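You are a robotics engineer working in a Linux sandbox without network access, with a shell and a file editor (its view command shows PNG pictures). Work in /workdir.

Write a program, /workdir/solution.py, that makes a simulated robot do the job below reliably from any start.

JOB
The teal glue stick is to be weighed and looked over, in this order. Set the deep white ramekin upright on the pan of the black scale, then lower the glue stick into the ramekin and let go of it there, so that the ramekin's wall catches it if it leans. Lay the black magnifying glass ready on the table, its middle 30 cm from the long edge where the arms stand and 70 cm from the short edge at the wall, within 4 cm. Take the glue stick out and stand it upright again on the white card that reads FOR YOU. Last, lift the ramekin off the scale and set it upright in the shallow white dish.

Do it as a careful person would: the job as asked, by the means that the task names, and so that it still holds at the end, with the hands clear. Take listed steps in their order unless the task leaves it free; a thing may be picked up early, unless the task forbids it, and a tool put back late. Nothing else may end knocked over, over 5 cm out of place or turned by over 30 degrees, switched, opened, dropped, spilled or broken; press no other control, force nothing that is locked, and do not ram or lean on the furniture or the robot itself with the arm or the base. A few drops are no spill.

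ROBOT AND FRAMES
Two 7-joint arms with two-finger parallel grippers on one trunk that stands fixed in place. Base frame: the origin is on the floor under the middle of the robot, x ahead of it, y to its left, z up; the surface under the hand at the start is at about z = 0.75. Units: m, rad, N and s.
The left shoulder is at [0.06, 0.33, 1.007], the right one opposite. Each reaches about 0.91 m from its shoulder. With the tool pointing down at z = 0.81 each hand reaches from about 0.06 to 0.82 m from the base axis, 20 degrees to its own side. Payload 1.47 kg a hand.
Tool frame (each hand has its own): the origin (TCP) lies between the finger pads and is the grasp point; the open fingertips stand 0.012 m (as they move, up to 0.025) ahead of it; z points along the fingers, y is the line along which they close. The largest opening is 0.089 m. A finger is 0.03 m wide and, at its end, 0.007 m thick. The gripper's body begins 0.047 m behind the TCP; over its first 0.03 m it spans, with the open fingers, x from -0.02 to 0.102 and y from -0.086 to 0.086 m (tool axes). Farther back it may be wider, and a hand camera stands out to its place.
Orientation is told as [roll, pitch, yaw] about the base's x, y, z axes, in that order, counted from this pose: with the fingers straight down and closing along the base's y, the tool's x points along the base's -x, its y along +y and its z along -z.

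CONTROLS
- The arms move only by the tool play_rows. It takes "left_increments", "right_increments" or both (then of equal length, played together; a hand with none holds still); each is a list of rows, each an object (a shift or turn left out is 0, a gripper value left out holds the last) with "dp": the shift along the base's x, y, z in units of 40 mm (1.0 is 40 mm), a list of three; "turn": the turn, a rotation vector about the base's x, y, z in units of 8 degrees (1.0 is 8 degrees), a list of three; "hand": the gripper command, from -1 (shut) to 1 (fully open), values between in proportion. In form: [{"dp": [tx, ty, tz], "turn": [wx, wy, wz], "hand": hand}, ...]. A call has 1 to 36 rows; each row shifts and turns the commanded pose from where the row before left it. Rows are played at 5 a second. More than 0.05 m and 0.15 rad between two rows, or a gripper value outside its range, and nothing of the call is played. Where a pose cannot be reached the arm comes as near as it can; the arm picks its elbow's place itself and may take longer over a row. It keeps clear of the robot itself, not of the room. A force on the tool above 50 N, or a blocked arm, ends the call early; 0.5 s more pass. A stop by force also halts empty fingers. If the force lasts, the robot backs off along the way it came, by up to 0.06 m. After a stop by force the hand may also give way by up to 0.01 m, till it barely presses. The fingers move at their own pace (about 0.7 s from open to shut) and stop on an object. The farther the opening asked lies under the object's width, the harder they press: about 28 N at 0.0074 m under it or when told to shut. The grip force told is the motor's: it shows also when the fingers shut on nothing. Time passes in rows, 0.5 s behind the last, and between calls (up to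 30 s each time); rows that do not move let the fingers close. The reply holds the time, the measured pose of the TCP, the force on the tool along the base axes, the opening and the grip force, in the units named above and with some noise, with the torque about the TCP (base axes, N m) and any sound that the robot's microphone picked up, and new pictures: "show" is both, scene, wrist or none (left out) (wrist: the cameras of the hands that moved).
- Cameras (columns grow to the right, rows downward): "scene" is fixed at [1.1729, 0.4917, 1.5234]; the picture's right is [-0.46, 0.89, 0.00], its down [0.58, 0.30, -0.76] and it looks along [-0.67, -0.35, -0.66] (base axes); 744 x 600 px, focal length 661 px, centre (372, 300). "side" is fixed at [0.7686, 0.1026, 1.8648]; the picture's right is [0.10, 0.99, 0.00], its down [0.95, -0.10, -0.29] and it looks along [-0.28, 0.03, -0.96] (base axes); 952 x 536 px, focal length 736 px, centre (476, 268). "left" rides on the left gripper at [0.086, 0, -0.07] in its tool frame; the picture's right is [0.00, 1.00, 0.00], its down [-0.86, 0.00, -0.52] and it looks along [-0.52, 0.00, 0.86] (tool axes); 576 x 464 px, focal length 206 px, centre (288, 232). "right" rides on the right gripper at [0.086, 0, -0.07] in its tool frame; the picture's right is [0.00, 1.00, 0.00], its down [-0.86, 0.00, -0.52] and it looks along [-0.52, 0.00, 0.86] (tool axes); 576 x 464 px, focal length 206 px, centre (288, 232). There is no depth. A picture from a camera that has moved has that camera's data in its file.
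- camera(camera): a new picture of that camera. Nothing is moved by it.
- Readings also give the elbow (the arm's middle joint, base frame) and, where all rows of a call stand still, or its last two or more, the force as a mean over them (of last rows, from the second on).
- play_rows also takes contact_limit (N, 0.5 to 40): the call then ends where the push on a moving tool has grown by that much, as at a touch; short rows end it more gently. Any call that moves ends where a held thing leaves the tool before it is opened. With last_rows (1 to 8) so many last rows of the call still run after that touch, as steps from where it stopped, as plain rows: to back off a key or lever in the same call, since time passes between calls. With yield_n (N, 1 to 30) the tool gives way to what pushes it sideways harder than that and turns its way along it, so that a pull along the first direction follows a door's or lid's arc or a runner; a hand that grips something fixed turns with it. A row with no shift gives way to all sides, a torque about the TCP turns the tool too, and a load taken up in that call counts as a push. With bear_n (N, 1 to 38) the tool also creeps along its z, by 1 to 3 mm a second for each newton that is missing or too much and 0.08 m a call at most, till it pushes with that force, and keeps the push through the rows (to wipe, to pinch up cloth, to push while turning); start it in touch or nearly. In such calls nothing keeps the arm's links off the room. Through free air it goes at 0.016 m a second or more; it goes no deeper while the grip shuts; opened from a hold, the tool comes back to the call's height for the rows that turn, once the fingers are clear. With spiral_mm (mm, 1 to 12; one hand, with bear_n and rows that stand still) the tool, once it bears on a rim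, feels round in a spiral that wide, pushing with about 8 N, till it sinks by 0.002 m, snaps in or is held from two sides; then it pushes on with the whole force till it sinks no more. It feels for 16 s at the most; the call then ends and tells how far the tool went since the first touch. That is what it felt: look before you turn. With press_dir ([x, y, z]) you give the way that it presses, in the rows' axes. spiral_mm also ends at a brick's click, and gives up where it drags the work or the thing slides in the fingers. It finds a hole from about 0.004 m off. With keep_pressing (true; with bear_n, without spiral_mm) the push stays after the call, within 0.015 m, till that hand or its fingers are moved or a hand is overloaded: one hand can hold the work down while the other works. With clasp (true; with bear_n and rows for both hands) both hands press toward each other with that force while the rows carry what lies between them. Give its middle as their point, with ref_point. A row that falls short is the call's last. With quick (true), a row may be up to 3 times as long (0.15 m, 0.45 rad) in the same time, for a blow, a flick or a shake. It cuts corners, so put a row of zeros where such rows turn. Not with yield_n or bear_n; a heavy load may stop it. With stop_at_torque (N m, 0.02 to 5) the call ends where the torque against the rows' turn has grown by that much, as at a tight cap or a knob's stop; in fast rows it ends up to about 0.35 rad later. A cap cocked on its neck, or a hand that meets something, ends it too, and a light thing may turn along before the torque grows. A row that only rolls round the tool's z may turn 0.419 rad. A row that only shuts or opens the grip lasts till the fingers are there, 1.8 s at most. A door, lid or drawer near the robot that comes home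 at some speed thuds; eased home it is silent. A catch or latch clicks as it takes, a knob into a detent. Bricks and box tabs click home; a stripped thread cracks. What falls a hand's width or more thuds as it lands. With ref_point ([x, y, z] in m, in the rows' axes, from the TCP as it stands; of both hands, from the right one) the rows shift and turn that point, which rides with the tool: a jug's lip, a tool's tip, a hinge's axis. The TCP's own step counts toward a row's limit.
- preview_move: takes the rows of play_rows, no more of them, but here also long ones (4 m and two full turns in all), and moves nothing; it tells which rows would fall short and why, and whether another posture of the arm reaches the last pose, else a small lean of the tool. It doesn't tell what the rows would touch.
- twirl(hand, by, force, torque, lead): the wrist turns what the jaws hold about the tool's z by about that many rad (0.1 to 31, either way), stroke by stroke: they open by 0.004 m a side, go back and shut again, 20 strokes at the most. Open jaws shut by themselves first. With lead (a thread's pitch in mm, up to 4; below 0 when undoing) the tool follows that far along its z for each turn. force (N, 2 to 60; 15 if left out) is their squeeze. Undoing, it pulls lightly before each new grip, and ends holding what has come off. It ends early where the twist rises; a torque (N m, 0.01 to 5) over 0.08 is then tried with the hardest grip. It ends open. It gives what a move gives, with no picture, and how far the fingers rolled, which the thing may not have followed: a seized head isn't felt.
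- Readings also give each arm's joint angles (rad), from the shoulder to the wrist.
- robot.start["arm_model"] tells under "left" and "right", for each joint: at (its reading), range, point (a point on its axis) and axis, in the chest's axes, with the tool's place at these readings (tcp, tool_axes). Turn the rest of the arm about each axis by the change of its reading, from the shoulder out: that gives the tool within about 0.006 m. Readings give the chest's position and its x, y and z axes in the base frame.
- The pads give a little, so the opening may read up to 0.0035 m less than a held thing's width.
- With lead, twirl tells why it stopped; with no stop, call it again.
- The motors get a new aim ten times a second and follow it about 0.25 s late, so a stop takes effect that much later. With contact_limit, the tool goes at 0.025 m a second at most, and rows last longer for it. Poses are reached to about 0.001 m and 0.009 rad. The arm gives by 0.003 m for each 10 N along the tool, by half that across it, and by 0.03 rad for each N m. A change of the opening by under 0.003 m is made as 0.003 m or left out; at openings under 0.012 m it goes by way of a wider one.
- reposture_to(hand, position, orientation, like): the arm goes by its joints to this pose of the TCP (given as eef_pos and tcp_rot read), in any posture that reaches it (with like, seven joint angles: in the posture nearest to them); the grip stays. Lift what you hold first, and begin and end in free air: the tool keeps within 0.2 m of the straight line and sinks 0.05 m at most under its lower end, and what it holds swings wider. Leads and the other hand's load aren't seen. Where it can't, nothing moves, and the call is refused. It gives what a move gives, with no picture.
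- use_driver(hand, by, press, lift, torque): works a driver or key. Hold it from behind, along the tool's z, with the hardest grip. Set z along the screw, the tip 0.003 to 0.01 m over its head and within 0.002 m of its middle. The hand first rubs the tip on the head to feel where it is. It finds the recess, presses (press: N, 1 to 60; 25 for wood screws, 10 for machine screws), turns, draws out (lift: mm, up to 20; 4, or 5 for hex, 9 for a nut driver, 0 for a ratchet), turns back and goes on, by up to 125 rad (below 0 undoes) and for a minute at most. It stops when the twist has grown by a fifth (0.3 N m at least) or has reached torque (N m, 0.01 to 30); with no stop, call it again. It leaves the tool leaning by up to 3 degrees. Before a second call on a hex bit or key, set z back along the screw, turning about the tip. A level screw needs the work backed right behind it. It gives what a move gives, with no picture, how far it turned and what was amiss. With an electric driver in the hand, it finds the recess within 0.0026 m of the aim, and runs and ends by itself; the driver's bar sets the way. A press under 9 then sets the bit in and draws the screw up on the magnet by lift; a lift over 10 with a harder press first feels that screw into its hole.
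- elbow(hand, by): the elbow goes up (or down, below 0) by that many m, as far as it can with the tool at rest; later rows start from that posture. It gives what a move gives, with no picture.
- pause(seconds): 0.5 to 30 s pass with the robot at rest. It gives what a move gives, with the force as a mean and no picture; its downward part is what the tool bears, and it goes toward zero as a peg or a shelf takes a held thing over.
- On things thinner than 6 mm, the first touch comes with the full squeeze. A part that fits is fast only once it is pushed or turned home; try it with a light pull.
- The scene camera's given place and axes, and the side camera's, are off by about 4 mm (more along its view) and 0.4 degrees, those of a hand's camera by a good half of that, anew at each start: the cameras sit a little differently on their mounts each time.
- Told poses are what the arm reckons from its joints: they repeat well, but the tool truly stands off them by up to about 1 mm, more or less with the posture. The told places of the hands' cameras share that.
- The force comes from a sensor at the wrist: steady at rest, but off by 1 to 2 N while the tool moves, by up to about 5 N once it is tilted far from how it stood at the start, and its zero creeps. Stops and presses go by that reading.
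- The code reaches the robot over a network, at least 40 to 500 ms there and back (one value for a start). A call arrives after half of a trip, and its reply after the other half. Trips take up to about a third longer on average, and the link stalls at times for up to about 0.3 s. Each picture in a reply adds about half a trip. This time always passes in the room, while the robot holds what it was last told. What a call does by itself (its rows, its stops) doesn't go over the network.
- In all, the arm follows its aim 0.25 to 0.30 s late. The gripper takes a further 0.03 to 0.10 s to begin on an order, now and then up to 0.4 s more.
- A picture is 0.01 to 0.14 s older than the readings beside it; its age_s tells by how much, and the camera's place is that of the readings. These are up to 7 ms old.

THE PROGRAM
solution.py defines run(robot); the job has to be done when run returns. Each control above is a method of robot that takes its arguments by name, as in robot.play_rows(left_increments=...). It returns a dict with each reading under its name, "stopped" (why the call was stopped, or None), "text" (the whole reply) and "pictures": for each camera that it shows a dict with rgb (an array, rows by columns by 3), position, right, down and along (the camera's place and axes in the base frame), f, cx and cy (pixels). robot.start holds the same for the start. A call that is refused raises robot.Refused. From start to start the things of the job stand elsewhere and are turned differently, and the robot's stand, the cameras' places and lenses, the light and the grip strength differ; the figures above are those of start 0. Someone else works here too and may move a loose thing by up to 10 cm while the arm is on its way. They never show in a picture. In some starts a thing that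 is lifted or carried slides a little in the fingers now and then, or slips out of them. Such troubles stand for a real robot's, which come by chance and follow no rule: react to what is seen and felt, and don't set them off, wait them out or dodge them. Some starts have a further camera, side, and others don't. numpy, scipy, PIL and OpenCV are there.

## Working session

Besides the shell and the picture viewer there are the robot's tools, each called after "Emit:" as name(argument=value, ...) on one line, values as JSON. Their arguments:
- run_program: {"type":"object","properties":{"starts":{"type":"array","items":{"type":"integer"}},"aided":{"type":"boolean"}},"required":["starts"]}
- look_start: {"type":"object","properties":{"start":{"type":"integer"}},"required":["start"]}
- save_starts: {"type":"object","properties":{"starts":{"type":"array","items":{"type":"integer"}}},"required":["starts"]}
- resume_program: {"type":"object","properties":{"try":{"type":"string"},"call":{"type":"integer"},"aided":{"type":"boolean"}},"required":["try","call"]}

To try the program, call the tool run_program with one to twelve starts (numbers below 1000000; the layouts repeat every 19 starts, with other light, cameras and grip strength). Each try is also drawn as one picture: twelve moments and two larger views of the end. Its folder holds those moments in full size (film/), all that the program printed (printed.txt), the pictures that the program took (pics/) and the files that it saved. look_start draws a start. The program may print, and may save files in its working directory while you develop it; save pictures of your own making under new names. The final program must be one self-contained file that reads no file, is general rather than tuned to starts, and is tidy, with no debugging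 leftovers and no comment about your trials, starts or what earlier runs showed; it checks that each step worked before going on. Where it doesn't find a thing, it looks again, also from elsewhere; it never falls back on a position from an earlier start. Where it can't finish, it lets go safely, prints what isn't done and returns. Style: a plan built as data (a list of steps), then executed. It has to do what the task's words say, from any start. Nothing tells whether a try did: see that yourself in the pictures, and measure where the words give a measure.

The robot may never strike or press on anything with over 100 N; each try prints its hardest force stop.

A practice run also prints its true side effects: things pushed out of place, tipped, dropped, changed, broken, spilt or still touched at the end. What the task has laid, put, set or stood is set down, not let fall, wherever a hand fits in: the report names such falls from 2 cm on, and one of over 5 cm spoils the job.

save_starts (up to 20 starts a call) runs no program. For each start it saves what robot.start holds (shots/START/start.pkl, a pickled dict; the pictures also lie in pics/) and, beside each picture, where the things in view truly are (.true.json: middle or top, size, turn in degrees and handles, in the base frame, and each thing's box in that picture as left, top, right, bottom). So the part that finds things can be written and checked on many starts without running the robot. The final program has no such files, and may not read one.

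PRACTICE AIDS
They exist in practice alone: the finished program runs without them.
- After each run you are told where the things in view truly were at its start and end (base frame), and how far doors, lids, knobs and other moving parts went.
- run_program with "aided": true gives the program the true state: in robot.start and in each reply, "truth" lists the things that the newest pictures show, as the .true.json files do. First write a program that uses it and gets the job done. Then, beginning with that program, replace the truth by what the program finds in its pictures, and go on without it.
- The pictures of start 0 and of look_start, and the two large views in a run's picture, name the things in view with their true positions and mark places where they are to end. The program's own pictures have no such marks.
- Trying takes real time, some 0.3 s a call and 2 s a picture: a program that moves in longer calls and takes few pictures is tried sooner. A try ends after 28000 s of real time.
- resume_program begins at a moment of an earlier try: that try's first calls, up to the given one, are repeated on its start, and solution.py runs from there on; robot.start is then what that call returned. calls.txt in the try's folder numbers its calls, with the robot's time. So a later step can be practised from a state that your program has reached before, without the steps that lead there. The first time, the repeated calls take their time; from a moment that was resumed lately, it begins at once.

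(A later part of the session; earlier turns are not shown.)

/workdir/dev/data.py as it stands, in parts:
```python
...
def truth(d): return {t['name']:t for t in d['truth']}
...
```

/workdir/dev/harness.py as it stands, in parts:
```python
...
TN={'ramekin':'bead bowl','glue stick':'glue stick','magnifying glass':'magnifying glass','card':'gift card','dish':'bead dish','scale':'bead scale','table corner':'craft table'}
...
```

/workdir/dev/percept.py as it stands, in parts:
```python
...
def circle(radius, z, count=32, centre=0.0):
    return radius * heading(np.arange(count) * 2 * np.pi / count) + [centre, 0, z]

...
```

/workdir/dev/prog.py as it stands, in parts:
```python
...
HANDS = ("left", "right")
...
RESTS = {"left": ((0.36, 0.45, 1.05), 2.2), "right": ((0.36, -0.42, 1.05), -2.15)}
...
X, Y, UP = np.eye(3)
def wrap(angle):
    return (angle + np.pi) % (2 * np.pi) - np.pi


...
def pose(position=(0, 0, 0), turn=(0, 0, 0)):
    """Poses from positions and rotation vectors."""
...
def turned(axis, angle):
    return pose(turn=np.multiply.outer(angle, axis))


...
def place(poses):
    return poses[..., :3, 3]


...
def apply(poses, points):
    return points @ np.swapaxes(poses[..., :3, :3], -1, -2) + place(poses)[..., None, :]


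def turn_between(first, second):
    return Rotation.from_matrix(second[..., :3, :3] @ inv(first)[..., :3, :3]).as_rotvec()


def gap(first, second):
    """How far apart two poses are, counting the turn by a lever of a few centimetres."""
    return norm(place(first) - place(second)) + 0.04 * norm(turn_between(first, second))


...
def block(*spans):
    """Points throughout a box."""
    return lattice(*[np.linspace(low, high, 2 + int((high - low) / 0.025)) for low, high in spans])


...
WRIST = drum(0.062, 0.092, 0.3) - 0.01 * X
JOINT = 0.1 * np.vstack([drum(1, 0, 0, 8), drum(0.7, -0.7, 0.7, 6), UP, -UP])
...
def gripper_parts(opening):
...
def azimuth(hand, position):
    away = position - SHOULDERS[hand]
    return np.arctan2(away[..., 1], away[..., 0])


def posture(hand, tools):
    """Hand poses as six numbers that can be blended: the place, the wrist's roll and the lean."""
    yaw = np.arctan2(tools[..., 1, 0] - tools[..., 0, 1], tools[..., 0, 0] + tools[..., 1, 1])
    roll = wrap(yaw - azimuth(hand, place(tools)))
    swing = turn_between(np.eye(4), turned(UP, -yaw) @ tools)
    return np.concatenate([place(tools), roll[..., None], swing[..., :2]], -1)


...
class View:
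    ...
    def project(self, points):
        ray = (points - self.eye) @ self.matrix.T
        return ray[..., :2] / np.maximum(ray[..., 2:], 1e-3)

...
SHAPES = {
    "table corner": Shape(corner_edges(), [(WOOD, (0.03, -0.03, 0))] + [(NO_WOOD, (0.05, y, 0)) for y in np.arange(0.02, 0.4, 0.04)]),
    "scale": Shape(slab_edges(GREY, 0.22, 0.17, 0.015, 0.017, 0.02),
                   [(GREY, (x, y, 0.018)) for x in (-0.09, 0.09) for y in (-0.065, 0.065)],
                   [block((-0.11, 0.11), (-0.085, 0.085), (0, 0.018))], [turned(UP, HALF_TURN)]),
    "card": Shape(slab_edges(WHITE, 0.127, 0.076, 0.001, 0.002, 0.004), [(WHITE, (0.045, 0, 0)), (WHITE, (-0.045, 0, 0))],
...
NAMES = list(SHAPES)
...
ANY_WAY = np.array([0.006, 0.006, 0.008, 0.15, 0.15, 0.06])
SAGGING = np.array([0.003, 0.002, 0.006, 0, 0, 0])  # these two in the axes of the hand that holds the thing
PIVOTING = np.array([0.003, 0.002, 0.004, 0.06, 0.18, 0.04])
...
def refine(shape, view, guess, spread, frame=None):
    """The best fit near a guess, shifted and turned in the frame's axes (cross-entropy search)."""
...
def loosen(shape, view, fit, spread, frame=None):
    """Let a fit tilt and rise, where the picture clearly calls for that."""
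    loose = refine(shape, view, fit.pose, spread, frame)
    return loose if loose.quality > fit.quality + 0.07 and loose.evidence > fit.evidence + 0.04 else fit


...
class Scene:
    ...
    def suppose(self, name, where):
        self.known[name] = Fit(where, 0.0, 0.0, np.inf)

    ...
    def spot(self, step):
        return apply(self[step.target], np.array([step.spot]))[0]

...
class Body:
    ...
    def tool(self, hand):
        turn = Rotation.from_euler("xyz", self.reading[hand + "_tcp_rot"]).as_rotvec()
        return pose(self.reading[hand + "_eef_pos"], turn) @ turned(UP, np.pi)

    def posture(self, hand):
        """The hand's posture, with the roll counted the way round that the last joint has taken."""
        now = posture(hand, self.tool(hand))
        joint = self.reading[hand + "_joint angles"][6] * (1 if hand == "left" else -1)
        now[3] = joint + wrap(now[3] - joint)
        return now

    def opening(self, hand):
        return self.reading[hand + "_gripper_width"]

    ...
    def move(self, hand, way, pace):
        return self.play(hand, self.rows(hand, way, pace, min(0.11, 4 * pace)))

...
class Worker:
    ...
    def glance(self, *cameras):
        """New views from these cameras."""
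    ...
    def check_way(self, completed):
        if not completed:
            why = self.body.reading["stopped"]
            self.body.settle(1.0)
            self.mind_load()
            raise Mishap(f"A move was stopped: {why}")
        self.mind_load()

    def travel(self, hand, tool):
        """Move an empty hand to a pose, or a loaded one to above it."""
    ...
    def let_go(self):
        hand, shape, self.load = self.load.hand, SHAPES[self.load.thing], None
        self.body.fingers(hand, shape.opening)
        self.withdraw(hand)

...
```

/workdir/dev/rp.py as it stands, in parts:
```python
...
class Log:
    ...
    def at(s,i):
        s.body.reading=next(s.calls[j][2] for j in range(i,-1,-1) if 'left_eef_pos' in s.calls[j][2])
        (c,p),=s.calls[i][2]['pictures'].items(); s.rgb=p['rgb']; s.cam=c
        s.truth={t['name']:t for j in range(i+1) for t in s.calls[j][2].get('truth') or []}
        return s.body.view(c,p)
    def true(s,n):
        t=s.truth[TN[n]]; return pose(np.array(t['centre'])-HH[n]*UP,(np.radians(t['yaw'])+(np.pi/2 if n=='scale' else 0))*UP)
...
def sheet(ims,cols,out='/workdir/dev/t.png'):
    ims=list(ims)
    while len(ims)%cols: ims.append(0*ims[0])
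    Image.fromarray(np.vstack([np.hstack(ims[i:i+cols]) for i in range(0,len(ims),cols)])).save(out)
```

View /workdir/dev/t.png

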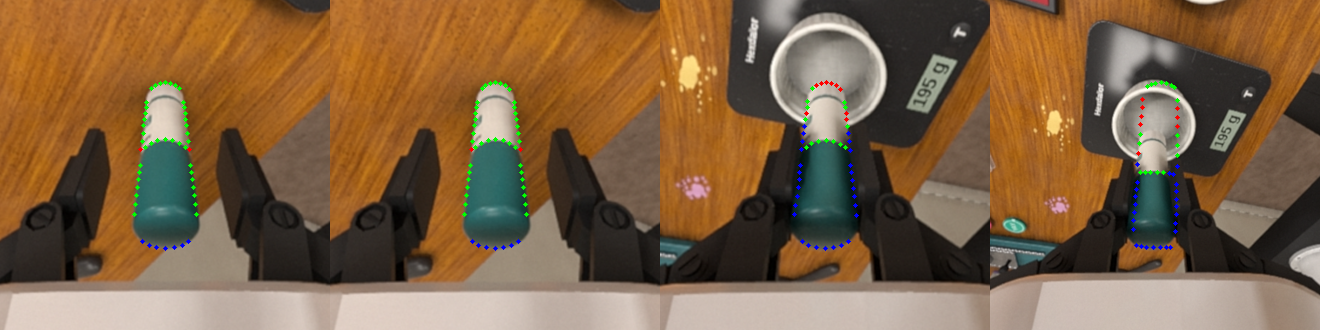

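View /workdir/dev/t2.png

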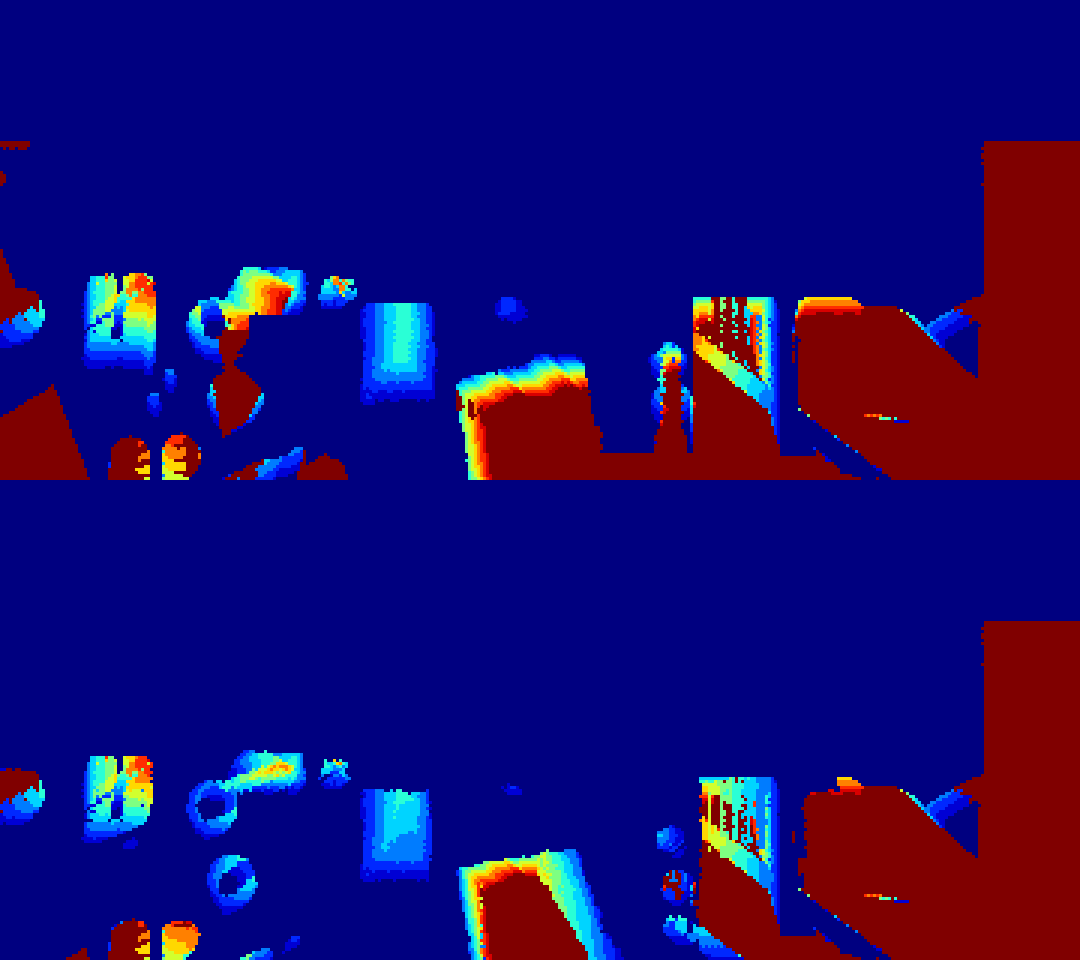

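```bash
cd /workdir && cat > /tmp/a.py <<'EOF'
import sys; sys.path.insert(0,'/workdir/dev')
from rp import *
L=Log('008_start0'); ims=[]
for i in (46,52,25):
    v=L.at(i); tool=L.body.tool('left'); im=L.rgb.copy()
    im[cv2.morphologyEx(v.clear,cv2.MORPH_GRADIENT,np.ones((2,2),np.uint8))>0]=(0,255,0)
    for x in (0.02,0.025,0.03,0.035):
        u=v.project(apply(tool,np.array([[x,0,0.047]])))[0]; print(x,u); cv2.circle(im,(int(u[0]),int(u[1])),1,(255,0,0),-1)
    ims.append(cv2.resize(im[200:464,150:430],None,fx=1.8,fy=1.8))
sheet(ims,3)
EOF
python /tmp/a.py
```

```text
0.02 [285.76  387.755]
0.025 [285.669 378.836]
0.03 [285.569 369.008]
0.035 [285.459 358.125]
0.02 [287.6   387.307]
0.025 [287.602 378.319]
0.03 [287.604 368.413]
0.035 [287.606 357.441]
0.02 [286.352 387.716]
0.025 [286.287 378.721]
0.03 [286.214 368.803]
0.035 [286.135 357.81 ]
```

View /workdir/dev/t.png

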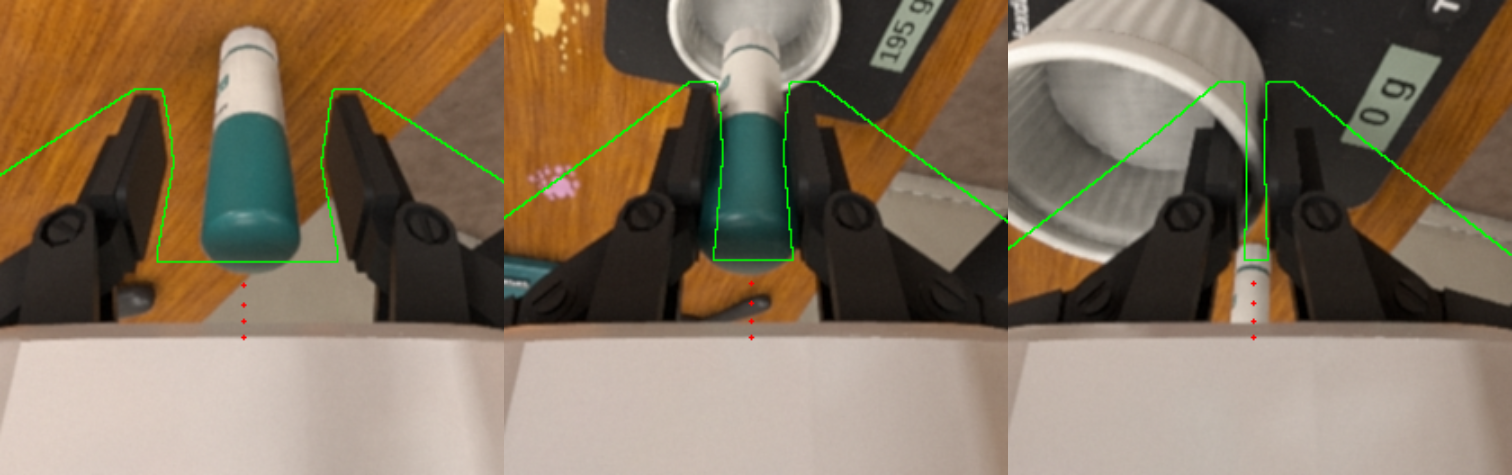

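```bash
cd /workdir && cat > dev/ed.py <<'EOF'
class Ed:
    def __init__(s,f='/workdir/dev/prog.py'): s.f=f; s.s=open(f).read()
    def r(s,a,b):
        assert s.s.count(a)==1,(s.s.count(a),a); s.s=s.s.replace(a,b); return s
    def between(s,a,b,new):
        assert s.s.count(a)==1,(s.s.count(a),a); i=s.s.index(a); j=s.s.index(b,i+1); s.s=s.s[:i]+new+s.s[j:]; return s
    def __enter__(s): return s
    def __exit__(s,t,*a):
        if t is None: open(s.f,'w').write(s.s)
EOF
cat > /tmp/e.py <<'EOF'
import sys; sys.path.insert(0,'/workdir/dev')
from ed import Ed
with Ed() as e:
    e.r("CAMERA_MOUNT = block((0.03, 0.105)","CAMERA_MOUNT = block((0.025, 0.105)")
    e.between("    pad = block((-0.016","\n\ndef hand_points",'''    pad = block((-0.0155, 0.0155), (half, half + 0.008), (tip, tip + 0.04))
    link = np.vstack([block((-0.017, 0.017), (half + 0.002, half + 0.022), (tip + 0.033, tip + 0.06)),
                      block((-0.02, 0.02), (0.02, half + 0.042), (tip + 0.06, 0.092))])
    return [block((-0.04, 0.028), (-0.06, 0.06), (0.047, 0.092)), pad, link, pad * (1, -1, 1), link * (1, -1, 1)]
''')
    e.between("            parts += [apply(tool, part) for part in gripper_parts(self.opening(hand))]","                parts += [np.vstack([JOINT",'''            gripper = gripper_parts(self.opening(hand))
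            if hand == camera:  # only the faces towards the camera: what is held lies before the rest
                parts += [apply(tool, part[part[:, 0] > 0]) for part in gripper]
            else:
                parts += [apply(tool, part) for part in (*gripper, CAMERA_MOUNT, WRIST)]
''')
    e.r('''    return loose if loose.quality > fit.quality + 0.07 and loose.evidence > fit.evidence + 0.04 else fit''',
'''    better = loose.quality > fit.quality + 0.08 and loose.evidence > fit.evidence + 0.06
    return loose if better and gap(loose.pose, fit.pose) > least else fit''')
    e.r("def loosen(shape, view, fit, spread, frame=None):","def loosen(shape, view, fit, spread, least, frame=None):")
    e.r("loosen(SHAPES[name], view, fit, ANY_WAY)","loosen(SHAPES[name], view, fit, ANY_WAY, 0.007)")
    e.r("SAGGING, tool), PIVOTING, tool)","SAGGING, tool), PIVOTING, 0.002, tool)")
    e.r('''        self.let_go()
        view, = self.glance(hand)''','''        self.let_go()
        scene.suppose(step.thing, upright(scene[step.thing], scene.spot(step)[2]))
        view, = self.glance(hand)''')
    e.r('''def apply(poses, points):''','''def yaw(poses):
    return np.arctan2(poses[..., 1, 0] - poses[..., 0, 1], poses[..., 0, 0] + poses[..., 1, 1])


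def upright(where, height):
    return pose((*place(where)[:2], height), yaw(where) * UP)


def apply(poses, points):''')
    e.r('''    yaw = np.arctan2(tools[..., 1, 0] - tools[..., 0, 1], tools[..., 0, 0] + tools[..., 1, 1])
    roll = wrap(yaw - azimuth(hand, place(tools)))
    swing = turn_between(np.eye(4), turned(UP, -yaw) @ tools)''','''    roll = wrap(yaw(tools) - azimuth(hand, place(tools)))
    swing = turn_between(np.eye(4), turned(UP, -yaw(tools)) @ tools)''')
    e.r('''    yaw = postures[..., 3] + azimuth(hand, postures[..., :3])
    return pose(postures[..., :3]) @ turned(UP, yaw) @ pose''','''    places = postures[..., :3]
    return pose(places) @ turned(UP, postures[..., 3] + azimuth(hand, places)) @ pose''')
    e.between("# Posts of the hands","\n\nclass Mishap","")
    e.r('''CAMERA_MOUNT = block''','''RESTS = {"left": pose((0.36, 0.45, 1.05), 2.2 * UP), "right": pose((0.36, -0.42, 1.05), -2.15 * UP)}
LOOKOUTS = [("left", pose((0.50, 0.55, 1.02))), ("left", pose((0.52, 0.20, 1.02), -2.2 * UP)),
            ("right", pose((0.52, -0.20, 1.02), 2.2 * UP)), ("right", pose((0.52, -0.50, 1.02))),
            ("left", pose((0.60, 0.10, 1.00))), ("right", pose((0.60, -0.10, 1.00)))]
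CAMERA_MOUNT = block''')
    e.r('''        for hand, position, yaw in [("right", *RESTS["right"]), LOOKOUTS[0]]:
            self.check_way(body.move(hand, posture(hand, pose(position, yaw * UP)), 0.035))''','''        for hand, post in [("right", RESTS["right"]), LOOKOUTS[0]]:
            self.check_way(body.move(hand, posture(hand, post), 0.035))''')
    e.r("for hand, position, yaw in LOOKOUTS:","for hand, post in LOOKOUTS:")
    e.r('''                self.travel(hand, pose(position, yaw * UP))
                views''','''                self.travel(hand, post)
                views''')
    e.r('''        position, yaw = RESTS[hand]
        if gap(self.body.tool(hand), pose(position, yaw * UP)) > 0.02:
            self.travel(hand, pose(position, yaw * UP))''','''        if gap(self.body.tool(hand), RESTS[hand]) > 0.02:
            self.travel(hand, RESTS[hand])''')
    e.r('''        guesses = []
        if name in self.known:
            places = places[norm(places[:, :2] - place(self[name])[:2], axis=1) < radius]
            guesses.append((self[name], 0.1 * np.isfinite(self.known[name].doubt)))
''','''        if name in self.known:
            places = places[norm(places[:, :2] - place(self[name])[:2], axis=1) < radius]
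        guesses = [(self[name], 0.1)] if self.sighted(name) else []
''')
    e.r('''    def parts(self, names):''','''    def sighted(self, name):
        return name in self.known and np.isfinite(self.known[name].doubt)

    def parts(self, names):''')
    e.r("if not np.isfinite(scene.known[thing].doubt):","if not scene.sighted(thing):")
EOF
python /tmp/e.py && cat > /tmp/a.py <<'EOF'
import sys; sys.path.insert(0,'/workdir/dev')
from rp import *
L=Log('008_start0'); ims=[]; S=SHAPES['glue stick']
for i in (46,52,25):
    v=L.at(i); tool=L.body.tool('left'); im=L.rgb.copy()
    im[cv2.morphologyEx(v.clear,cv2.MORPH_GRADIENT,np.ones((2,2),np.uint8))>0]=(0,255,0)
    ims.append(cv2.resize(im[150:464,100:480],None,fx=1.2,fy=1.2))
sheet(ims,3)
v=L.at(52); tool=L.body.tool('left'); g=inv(L.true('glue stick'))@tool
for i in (52,58,63,66,71,76,79,84):
    v=L.at(i); tool=L.body.tool('left'); t=tool@inv(g)
    a=refine(S,v,t,SAGGING,tool); b=refine(S,v,a.pose,PIVOTING,tool)
    print(i,'%.2f %.2f'%(a.quality,a.seen),place(inv(a.pose)@tool),'%.2f %.2f'%(b.quality,b.seen),np.degrees(turn_between(a.pose,b.pose)))
EOF
python /tmp/a.py
```

```text
52 0.58 0.92 [-0.002  0.     0.078] 0.60 0.92 [-3.845 -0.605  0.   ]
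58 0.54 0.82 [-0.002  0.     0.078] 0.51 0.88 [-0.403 -0.04  -0.224]
63 0.49 0.90 [-0.003  0.001  0.079] 0.49 0.84 [0.778 0.235 0.535]
66 0.26 0.84 [-0.002  0.002  0.078] 0.37 0.80 [-11.396   7.579  -0.383]
71 0.54 0.86 [-0.001 -0.     0.078] 0.54 0.86 [ 0.328 -0.46  -0.035]
76 0.48 0.92 [-0.002  0.     0.078] 0.47 0.90 [ 1.462 -1.999 -0.105]
79 0.49 0.86 [-0.001  0.     0.077] 0.48 0.92 [0.094 0.047 0.085]
84 0.45 0.92 [-0.002  0.     0.079] 0.46 0.84 [1.258 0.168 1.425]
```

View /workdir/dev/t.png

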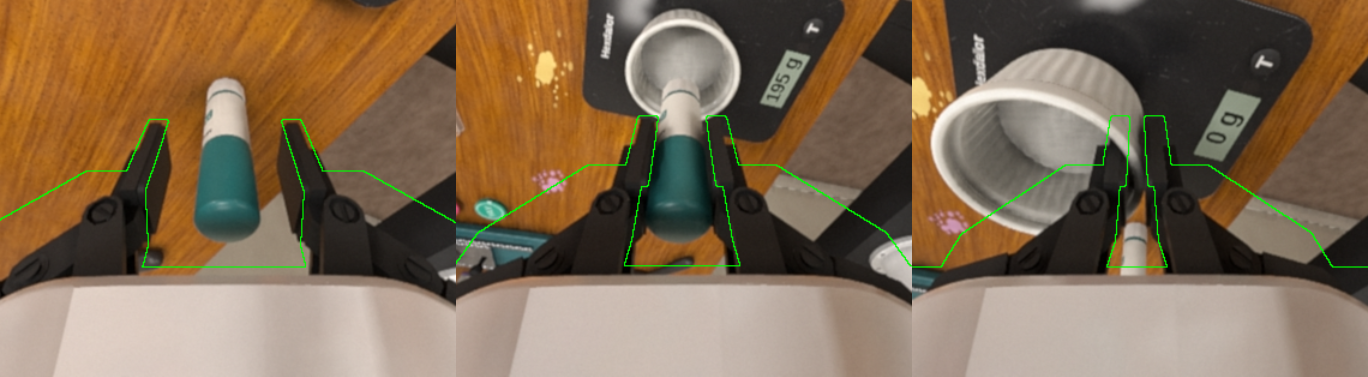

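```bash
cd /workdir && cat > /tmp/e.py <<'EOF'
import sys; sys.path.insert(0,'/workdir/dev')
from ed import Ed
with Ed() as e:
    e.r('''        if fit.fair:
            load.grip''','''        if fit.quality > 0.35:
            load.grip''')
    e.r("abs(off[2]) < 0.015","abs(off[2]) < 0.02")
EOF
python /tmp/e.py; cat > dev/tr.sh <<'EOF'
#!/bin/bash
# condensed trace
grep -v ' rows \| landing' /workdir/runs/$1/trace.txt | sed -e 's/\[ */[/g; s/  */ /g; s/magnifying glass/mag/; s/glue stick/glue/; s/confirm //' | cut -c1-150
EOF
chmod +x dev/tr.sh
```

```text
(no output)
```

Emit:
run_program(starts=[0,5,11], aided=true)

```text
start 0: the program ran to its end; ended at 240 s after 202 calls; force stops 0; side effects: none; picture: runs/009_start0/film.png
truly, at the start (base frame, m): bead bowl middle [0.687, 0.251, 0.773], turned -135.0 degrees; bead scale pan top [0.578, 0.04, 0.768], turned -90.0 degrees; glue stick middle [0.496, 0.212, 0.798], turned 109.0 degrees; magnifying glass middle [0.515, 0.493, 0.759], turned 52.0 degrees; craft table top [0.92, 0.04, 0.75], turned 90.0 degrees; gift card middle [0.563, -0.307, 0.751], turned 136.0 degrees; dish top [0.575, -0.134, 0.758], turned -97.0 degrees; bead scale tare button middle [0.474, -0.015, 0.769], slid to -0.0 (shut 0.0, open 0.002); bead dish middle [0.575, -0.134, 0.762], turned -97.0 degrees; bead scale middle [0.56, 0.04, 0.759], turned -90.0 degrees; rubber stamp middle [0.68, -0.19, 0.786], turned -90.0 degrees; ink pad middle [0.74, -0.09, 0.757], turned 90.0 degrees; press lever middle [0.858, 0.47, 0.94], turned to -0.0 degrees (shut 0.0, open 62.0); start key of the curing box middle [0.755, 0.625, 0.849], slid to -0.0 (shut 0.0, open 0.002); green travel loom middle [0.678, -0.298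, 0.765], turned 178.0 degrees; finished badge middle [0.795, 0.36, 0.754], turned -80.0 degrees
truly, at the end (base frame, m): bead bowl middle [0.575, -0.134, 0.789], turned -166.0 degrees; bead scale pan top [0.578, 0.04, 0.768], turned -90.0 degrees; glue stick middle [0.563, -0.308, 0.801], turned 64.0 degrees; magnifying glass middle [0.702, 0.193, 0.759], turned -14.0 degrees; craft table top [0.92, 0.04, 0.75], turned 90.0 degrees; gift card middle [0.563, -0.307, 0.751], turned 136.0 degrees; dish top [0.575, -0.134, 0.758], turned -97.0 degrees; green travel loom middle [0.678, -0.298, 0.765], turned 178.0 degrees
truly, parts that move: bead scale tare button slides from 0 (shut) to 2 (open) mm: -0 at the start, -0 to -0 on the way, -0 at the end; press lever turns from 0 (shut) to 62 (open) degrees: -0 at the start, -0 to -0 on the way, -0 at the end; start key of the curing box slides from 0 (shut) to 2 (open) mm: -0 at the start, -0 to -0 on the way, -0 at the end; press ram slides from 0 (shut) to 22 (open) mm: 0 at the start, 0 to 0 on the way, 0 at the end; curing drawer slides from 0 (shut) to 115 (open) mm: 0 at the start, 0 to 0 on the way, 0 at the end; sliding die slides from 0 (shut) to 100 (open) mm: 0 at the start, 0 to 0 on the way, 0 at the end; bead box lid turns from 0 (shut) to 186 (open) degrees: 186 at the start, 186 to 186 on the way, 186 at the end; ink pad lid turns from 0 (shut) to 180 (open) degrees: 180 at the start, 180 to 180 on the way, 180 at the end
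[52] The ramekin is not where it was last seen.
[198] The ramekin is not where it was last seen.
[240] The job is done.

start 5: the program ran to its end; ended at 221 s after 168 calls; force stops 0; side effects: none; picture: runs/009_start5/film.png
truly, at the start (base frame, m): bead bowl middle [0.444, 0.254, 0.773], turned 90.0 degrees; bead scale pan top [0.578, -0.06, 0.768], turned -90.0 degrees; glue stick middle [0.683, 0.164, 0.798], turned 127.0 degrees; magnifying glass middle [0.443, 0.463, 0.759], turned -91.0 degrees; craft table top [0.92, -0.06, 0.75], turned 90.0 degrees; gift card middle [0.47, -0.27, 0.751], turned 90.0 degrees; dish top [0.568, -0.288, 0.758], turned -176.0 degrees; bead scale tare button middle [0.474, -0.115, 0.769], slid to -0.0 (shut 0.0, open 0.002); bead scale middle [0.56, -0.06, 0.759], turned -90.0 degrees; bead dish middle [0.568, -0.288, 0.762], turned -176.0 degrees; rubber stamp middle [0.68, -0.29, 0.786], turned -90.0 degrees; ink pad middle [0.74, -0.19, 0.757], turned 90.0 degrees
truly, at the end (base frame, m): bead bowl middle [0.569, -0.288, 0.789], turned 89.0 degrees; bead scale pan top [0.578, -0.06, 0.768], turned -90.0 degrees; glue stick middle [0.471, -0.27, 0.801], turned 98.0 degrees; magnifying glass middle [0.701, 0.092, 0.759], turned -14.0 degrees; craft table top [0.92, -0.06, 0.75], turned 90.0 degrees; gift card middle [0.47, -0.27, 0.751], turned 90.0 degrees; dish top [0.569, -0.287, 0.758], turned -176.0 degrees; bead dish middle [0.569, -0.287, 0.762], turned -176.0 degrees; bead scale tare button middle [0.474, -0.115, 0.769], slid to -0.0 (shut 0.0, open 0.002); green travel loom middle [0.678, -0.398, 0.765], turned 178.0 degrees; rubber stamp middle [0.68, -0.29, 0.786], turned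 -90.0 degrees; start key of the curing box middle [0.755, 0.525, 0.849], slid to -0.0 (shut 0.0, open 0.002)
truly, parts that move: bead scale tare button slides from 0 (shut) to 2 (open) mm: -0 at the start, -0 to -0 on the way, -0 at the end; start key of the curing box slides from 0 (shut) to 2 (open) mm: -0 at the start, -0 to -0 on the way, -0 at the end; curing drawer slides from 0 (shut) to 115 (open) mm: 0 at the start, 0 to 0 on the way, 0 at the end; press lever turns from 0 (shut) to 62 (open) degrees: -0 at the start, -0 to -0 on the way, -0 at the end; ink pad lid turns from 0 (shut) to 180 (open) degrees: 180 at the start, 180 to 180 on the way, 180 at the end; bead box lid turns from 0 (shut) to 186 (open) degrees: 186 at the start, 186 to 186 on the way, 186 at the end; press ram slides from 0 (shut) to 22 (open) mm: 0 at the start, 0 to 0 on the way, 0 at the end; sliding die slides from 0 (shut) to 100 (open) mm: 0 at the start, 0 to 0 on the way, 0 at the end
[220] The job is done.

start 11: the program ran to its end; ended at 251 s after 184 calls; force stops 0; side effects: none; picture: runs/009_start11/film.png
truly, at the start (base frame, m): bead bowl middle [0.798, 0.162, 0.773], turned 76.0 degrees; bead scale pan top [0.578, -0.06, 0.768], turned -90.0 degrees; glue stick middle [0.444, 0.281, 0.798], turned 91.0 degrees; magnifying glass middle [0.59, 0.373, 0.759], turned 60.0 degrees; craft table top [0.92, -0.06, 0.75], turned 90.0 degrees; gift card middle [0.473, -0.42, 0.751], turned 76.0 degrees; dish top [0.502, -0.279, 0.758], turned 76.0 degrees; bead scale tare button middle [0.474, -0.115, 0.769], slid to -0.0 (shut 0.0, open 0.002); bead dish middle [0.502, -0.279, 0.762], turned 76.0 degrees; bead scale middle [0.56,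 -0.06, 0.759], turned -90.0 degrees; rubber stamp middle [0.68, -0.29, 0.786], turned -90.0 degrees; ink pad middle [0.74, -0.19, 0.757], turned 90.0 degrees; green travel loom middle [0.678, -0.398, 0.765], turned 178.0 degrees
truly, at the end (base frame, m): bead bowl middle [0.502, -0.278, 0.789], turned 56.0 degrees; bead scale pan top [0.578, -0.06, 0.768], turned -90.0 degrees; glue stick middle [0.473, -0.421, 0.801], turned 25.0 degrees; magnifying glass middle [0.701, 0.09, 0.759], turned -14.0 degrees; craft table top [0.92, -0.06, 0.75], turned 90.0 degrees; gift card middle [0.473, -0.42, 0.751], turned 76.0 degrees; dish top [0.502, -0.278, 0.758], turned 76.0 degrees; bead dish middle [0.502, -0.278, 0.762], turned 76.0 degrees; bead scale tare button middle [0.474, -0.115, 0.769], slid to -0.0 (shut 0.0, open 0.002); green travel loom middle [0.678, -0.398, 0.765], turned 178.0 degrees; rubber stamp middle [0.68, -0.29, 0.786], turned -90.0 degrees; start key of the curing box middle [0.755, 0.525, 0.849], slid to -0.0 (shut 0.0, open 0.002)
truly, parts that move: bead scale tare button slides from 0 (shut) to 2 (open) mm: -0 at the start, -0 to -0 on the way, -0 at the end; start key of the curing box slides from 0 (shut) to 2 (open) mm: -0 at the start, -0 to -0 on the way, -0 at the end; curing drawer slides from 0 (shut) to 115 (open) mm: 0 at the start, 0 to 0 on the way, 0 at the end; press lever turns from 0 (shut) to 62 (open) degrees: -0 at the start, -0 to -0 on the way, -0 at the end; bead box lid turns from 0 (shut) to 186 (open) degrees: 186 at the start, 186 to 186 on the way, 186 at the end; press ram slides from 0 (shut) to 22 (open) mm: 0 at the start, 0 to 0 on the way, 0 at the end; sliding die slides from 0 (shut) to 100 (open) mm: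 0 at the start, 0 to 0 on the way, 0 at the end; ink pad lid turns from 0 (shut) to 180 (open) degrees: 180 at the start, 180 to 180 on the way, 180 at the end
[134] The magnifying glass is not where it was last seen.
[250] The job is done.
```

```bash
cd /workdir; dev/tr.sh 009_start0 | sed -n '8,200p'; dev/tr.sh 009_start11 | grep -B4 -A6 'not where'
```

```text
[18|9] GRASP set the ramekin on the pan of the scale ('left', array([0.662, 0.226, 0.793, -0.614, 0.06 , 0. ])) 0.3s
[48|13] ramekin True [0.688 0.252 0.75 ] q0.80 s0.93 d1.5 err [1. 1. 0.] lean 0/0
[51|16] ramekin False [0.688 0.252 0.75 ] q0.80 s0.93 d1.5 err [88. 18. 0.] lean 0/0
[52|21] SEARCH ramekin (0.15,) True [0.6 0.235 0.75 ] q0.74 s0.72 d1.5 err [0. 1. 0.] lean 0/0 0.4s
[52|21] >> The ramekin is not where it was last seen.
[52|22] GRASP set the ramekin on the pan of the scale ('left', array([0.581, 0.269, 0.793, 0.64 , -0.06 , 0. ])) 0.3s
[59|27] ramekin True [0.601 0.233 0.75 ] q0.76 s0.93 d1.5 err [1. -1. 0.] lean 0/0
[62|30] ramekin True [0.6 0.233 0.75 ] q0.72 s0.92 d1.3 err [0. -1. 0.] lean 0/0
[66|33] ramekin True [0.602 0.231 0.75 ] q0.64 s0.72 d1.1 err [2. -3. 0.] lean 0/0
[73|39] scale True [0.561 0.04 0.75 ] q0.84 s0.55 d1.4 err [1. -0. 0.] lean 0/0
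[73|39] in hand ramekin [-21. 34. 40.] err [1. 1. 4.] lean 0/0
[78|44] scale True [0.562 0.039 0.75 ] q0.77 s0.57 d1.2 err [2. -1. 0.] lean 0/0
[78|44] in hand ramekin [-21. 35. 40.] err [1. 0. 4.] lean 0/0
[83|48] ramekin True [0.579 0.037 0.768] q0.81 s0.93 d1.5 err [1. -1. 0.] lean 0/0
[83|48] scale True [0.562 0.039 0.75 ] q0.81 s0.85 d1.7 err [2. -1. 0.] lean 0/0
[83|48] >> Done: set the ramekin on the pan of the scale
[83|49] GRASP lower the glue into the ramekin ('left', array([0.497, 0.213, 0.828, 0.786, 0. , 0. ])) 0.3s
[88|54] glue True [0.496 0.212 0.75 ] q0.76 s1.00 d1.7 err [0. 0. 0.] lean 0/0
[90|57] glue True [0.496 0.213 0.75 ] q0.77 s1.00 d1.5 err [0. 1. 0.] lean 0/0
[95|60] glue True [0.497 0.212 0.75 ] q0.76 s1.00 d1.2 err [1. 0. 0.] lean 0/0
[103|66] ramekin True [0.579 0.038 0.768] q0.76 s0.80 d1.6 err [1. 0. 0.] lean 0/0
[103|66] in hand glue [-1. -1. 75.] err [1. 0. 3.] lean 0/0
[109|71] ramekin True [0.58 0.039 0.773] q0.84 s0.72 d1.2 err [2. 0. 5.] lean 2/0
[109|71] in hand glue [-1. -1. 74.] err [2. -1. 4.] lean 0/0
[114|75] glue True [0.578 0.038 0.781] q0.61 s1.00 d1.7 err [1. -0. 5.] lean 0/0
[114|75] ramekin True [0.58 0.039 0.773] q0.80 s0.85 d1.7 err [2. 1. 5.] lean 2/0
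[114|75] >> Done: lower the glue into the ramekin
[114|76] GRASP lay the mag ready ('left', array([0.494, 0.465, 0.778, 0.613, 0. , 0. ])) 0.1s
[120|81] mag True [0.516 0.494 0.75 ] q0.68 s1.00 d1.3 err [1. 1. 0.] lean 0/0
[123|84] mag True [0.516 0.493 0.75 ] q0.66 s0.95 d1.1 err [1. 0. 0.] lean 0/0
[127|87] mag False [0.516 0.493 0.75 ] q0.66 s0.95 d1.1 err [1. 0. 0.] lean 0/0
[128|92] SEARCH mag (0.15,) True [0.514 0.493 0.75 ] q0.59 s0.84 d0.8 err [-1. -0. 0.] lean 0/0 0.5s
[138|98] in hand mag [-35. -2. 23.] err [1. 1. 5.] lean 2/0
[145|103] in hand mag [-35. -2. 26.] err [0. 0. 4.] lean 0/1
[149|107] mag True [0.703 0.193 0.75 ] q0.71 s1.00 d1.3 err [1. -0. 0.] lean 0/0
[149|107] >> Done: lay the mag ready
[156|110] GRASP stand the glue on the card ('right', array([0.578, 0.038, 0.859, -1.663, 0. , 0. ])) 0.3s
[162|114] glue True [0.578 0.036 0.781] q0.63 s1.00 d1.7 err [1. -2. 5.] lean 0/0
[164|117] glue True [0.578 0.036 0.781] q0.63 s1.00 d1.5 err [1. -2. 5.] lean 0/0
[169|120] glue True [0.58 0.034 0.781] q0.63 s1.00 d1.2 err [3. -4. 5.] lean 0/0
[180|126] card True [0.563 -0.307 0.75 ] q0.94 s0.80 d1.4 err [0. 0. 0.] lean 0/0
[180|126] in hand glue [3. -3. 85.] err [0. 1. -2.] lean 0/0
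[185|131] card True [0.563 -0.306 0.75 ] q0.94 s0.75 d1.2 err [-0. 1. 0.] lean 0/0
[185|131] in hand glue [3. -3. 85.] err [0. 1. -2.] lean 0/0
[189|135] glue True [0.563 -0.307 0.752] q0.62 s1.00 d1.7 err [0. 1. -1.] lean 0/0
[189|135] card True [0.563 -0.306 0.75 ] q0.93 s0.85 d1.7 err [0. 1. 0.] lean 0/0
[189|135] >> Done: stand the glue on the card
[189|136] GRASP set the ramekin in the dish ('right', array([0.547, 0.018, 0.816, -1.666, 0.059, 0.03 ])) 0.3s
[194|140] ramekin True [0.578 0.036 0.773] q0.77 s0.95 d1.5 err [0. -2. 5.] lean 2/0
[197|143] ramekin False [0.578 0.036 0.773] q0.77 s0.95 d1.5 err [0. -2. 5.] lean 2/0
[198|148] SEARCH ramekin (0.15,) True [0.579 0.038 0.768] q0.84 s0.93 d1.3 err [1. 0. 0.] lean 0/0 0.5s
[198|148] >> The ramekin is not where it was last seen.
[198|149] GRASP set the ramekin in the dish ('right', array([0.545, 0.019, 0.811, -1.671, 0.06 , 0. ])) 0.3s
[204|154] ramekin True [0.579 0.039 0.768] q0.88 s0.93 d1.5 err [1. 1. 0.] lean 0/0
[206|157] ramekin True [0.579 0.038 0.768] q0.84 s0.93 d1.3 err [1. 0. 0.] lean 0/0
[210|160] ramekin True [0.579 0.038 0.768] q0.75 s0.77 d1.0 err [1. 0. 0.] lean 0/0
[217|166] dish True [0.576 -0.133 0.75 ] q0.92 s0.47 d1.3 err [1. 1. 0.] lean 0/0
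[217|166] in hand ramekin [-35. -22. 43.] err [-0. 1. 0.] lean 0/0
[222|171] dish True [0.576 -0.133 0.75 ] q0.90 s0.38 d1.1 err [1. 1. 0.] lean 0/0
[222|171] in hand ramekin [-35. -21. 43.] err [0. 0. -0.] lean 0/1
[226|175] ramekin True [0.576 -0.133 0.766] q0.77 s0.93 d1.5 err [1. 1. 0.] lean 0/0
[226|175] dish True [0.576 -0.133 0.75 ] q0.84 s0.53 d1.6 err [1. 1. 0.] lean 0/0
[226|175] >> Done: set the ramekin in the dish
[231|182] SEARCH ramekin (0.15,) True [0.576 -0.133 0.766] q0.77 s0.93 d1.5 err [1. 1. 0.] lean 0/0 0.4s
[233|187] SEARCH dish (0.15,) True [0.576 -0.133 0.75 ] q0.84 s0.53 d1.6 err [1. 1. 0.] lean 0/0 0.2s
[235|192] SEARCH glue (0.15,) True [0.563 -0.307 0.752] q0.62 s1.00 d1.7 err [0. 1. -1.] lean 0/0 0.9s
[238|197] SEARCH card (0.15,) True [0.563 -0.306 0.75 ] q0.93 s0.85 d1.7 err [0. 1. 0.] lean 0/0 0.3s
[240|202] SEARCH mag (0.15,) True [0.703 0.193 0.75 ] q0.71 s1.00 d1.3 err [1. -0. 0.] lean 0/0 0.5s
[240|202] >> The job is done.
[122|65] mag True [0.589 0.372 0.75 ] q0.73 s1.00 d1.3 err [-1. -1. 0.] lean 0/0
[124|68] mag True [0.589 0.373 0.75 ] q0.71 s0.95 d1.1 err [-1. -0. 0.] lean 0/0
[129|71] mag False [0.589 0.373 0.75 ] q0.71 s0.95 d1.1 err [-4. -75. 0.] lean 0/0
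[130|76] SEARCH mag (0.15,) True [0.589 0.443 0.75 ] q0.62 s0.47 d0.7 err [-4. -5. 0.] lean 0/0 0.7s
[134|77] >> The mag is not where it was last seen.
[134|78] GRASP lay the mag ready ('left', array([0.568, 0.415, 0.778, 0.754, 0. , 0. ])) 0.1s
[137|82] mag True [0.589 0.443 0.75 ] q0.62 s0.47 d0.7 err [-4. -5. 0.] lean 0/0
[140|85] mag True [0.592 0.447 0.75 ] q0.71 s0.91 d1.1 err [-1. -1. 0.] lean 0/0
[144|88] mag True [0.592 0.446 0.75 ] q0.64 s0.85 d0.8 err [-1. -2. 0.] lean 0/0
[154|94] in hand mag [-37. -1. 24.] err [-0. 1. 3.] lean 3/1
[161|99] in hand mag [-37. -2. 26.] err [-0. 0. 2.] lean 0/1
```

```bash
cd /workdir && cat > /tmp/a.py <<'EOF'
import sys; sys.path.insert(0,'/workdir/dev')
from rp import *
np.set_printoptions(precision=1)
for run in sys.argv[1:]:
    L=Log(run); E={}
    for i,(m,k,r) in enumerate(L.calls):
        if m!='camera' or k['camera'] not in HANDS: continue
        v=L.at(i); tool=L.body.tool(L.cam); now={t['name'] for t in r['truth']}
        for n in NAMES[1:]:
            if TN[n] not in now or L.truth[TN[n]]['tilt']>0: continue
            t=L.true(n)
            if norm(place(t)-v.eye)>0.25: continue
            f=refine(SHAPES[n],v,t,np.array([3,3,4,0,0,0])/1000)
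            if f.quality>0.65 and f.seen>0.7: E.setdefault((L.cam,n),[]).append(tool[:3,:3].T@(place(f.pose)-place(t))*1000)
    print(run,{h:L.body.shifts[h]*1000 for h in HANDS})
    for k,e in sorted(E.items()): print('  ',k,len(e),np.mean(e,0),np.std(e,0))
EOF
python /tmp/a.py 009_start0 009_start5 009_start11
```

```text
009_start0 {'left': array([-0.7, -0.6,  2.4]), 'right': array([-3.6, -1.9, -5.5])}
   ('left', 'glue stick') 3 [2.6 0.1 4.8] [0.6 0.1 1.1]
   ('left', 'magnifying glass') 3 [ 0.4 -0.   4.3] [0.1 0.  0.5]
   ('left', 'ramekin') 9 [1.3 0.  3. ] [0.3 0.8 0.5]
   ('left', 'scale') 3 [ 1.  -0.7  2.3] [0.  0.3 1.1]
   ('right', 'card') 3 [ 0.  -0.2  1.8] [0.1 0.4 0.1]
   ('right', 'glue stick') 1 [2.  0.3 2.2] [0. 0. 0.]
   ('right', 'ramekin') 9 [-0.   0.7  0.1] [0.1 0.2 0.3]
   ('right', 'scale') 8 [-0.7  0.2 -1. ] [0.2 0.2 0.3]
009_start5 {'left': array([ 2. , -0.3,  3.8]), 'right': array([ 2.8, -2.1,  4.5])}
   ('left', 'glue stick') 4 [-0.3  0.2  1.2] [0.2 0.3 0.8]
   ('left', 'magnifying glass') 4 [-1.4 -0.2  1.7] [0.2 0.4 0.9]
   ('left', 'ramekin') 6 [-0.2 -0.   1.6] [0.2 0.2 0.3]
   ('left', 'scale') 4 [-0.7  0.6  0.4] [0.1 0.1 0.4]
   ('right', 'card') 2 [1.  0.  2.3] [0.  0.2 0.9]
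   ('right', 'dish') 2 [-0.5  1.1  0.9] [0.  0.  0.1]
   ('right', 'glue stick') 1 [ 1.  -0.1  2. ] [0. 0. 0.]
   ('right', 'ramekin') 6 [ 0.8 -0.5  1.6] [0.4 0.4 0.3]
   ('right', 'scale') 5 [0.3 0.  0.2] [0.2 0.3 0.3]
009_start11 {'left': array([ 1. ,  1.1, -0.9]), 'right': array([-0.7, -0.5, -1.9])}
   ('left', 'glue stick') 4 [ 1.3 -0.3  2.3] [0.1 0.2 0.6]
   ('left', 'magnifying glass') 6 [-1.1  0.1  2.9] [0.6 0.3 0.4]
   ('left', 'ramekin') 6 [ 1.  -0.4  2.4] [0.1 0.3 0.1]
   ('left', 'scale') 4 [0.2 0.1 1.2] [0.2 0.1 0.2]
   ('right', 'card') 5 [0.  0.5 2.4] [0.2 0.5 0.9]
   ('right', 'glue stick') 2 [1.2 0.4 1.4] [0.5 0.1 0. ]
   ('right', 'ramekin') 6 [ 0.6 -0.2  1.2] [0.1 0.1 0.3]
   ('right', 'scale') 5 [-0.5  0.1 -0.4] [0.2 0.1 0.4]
```

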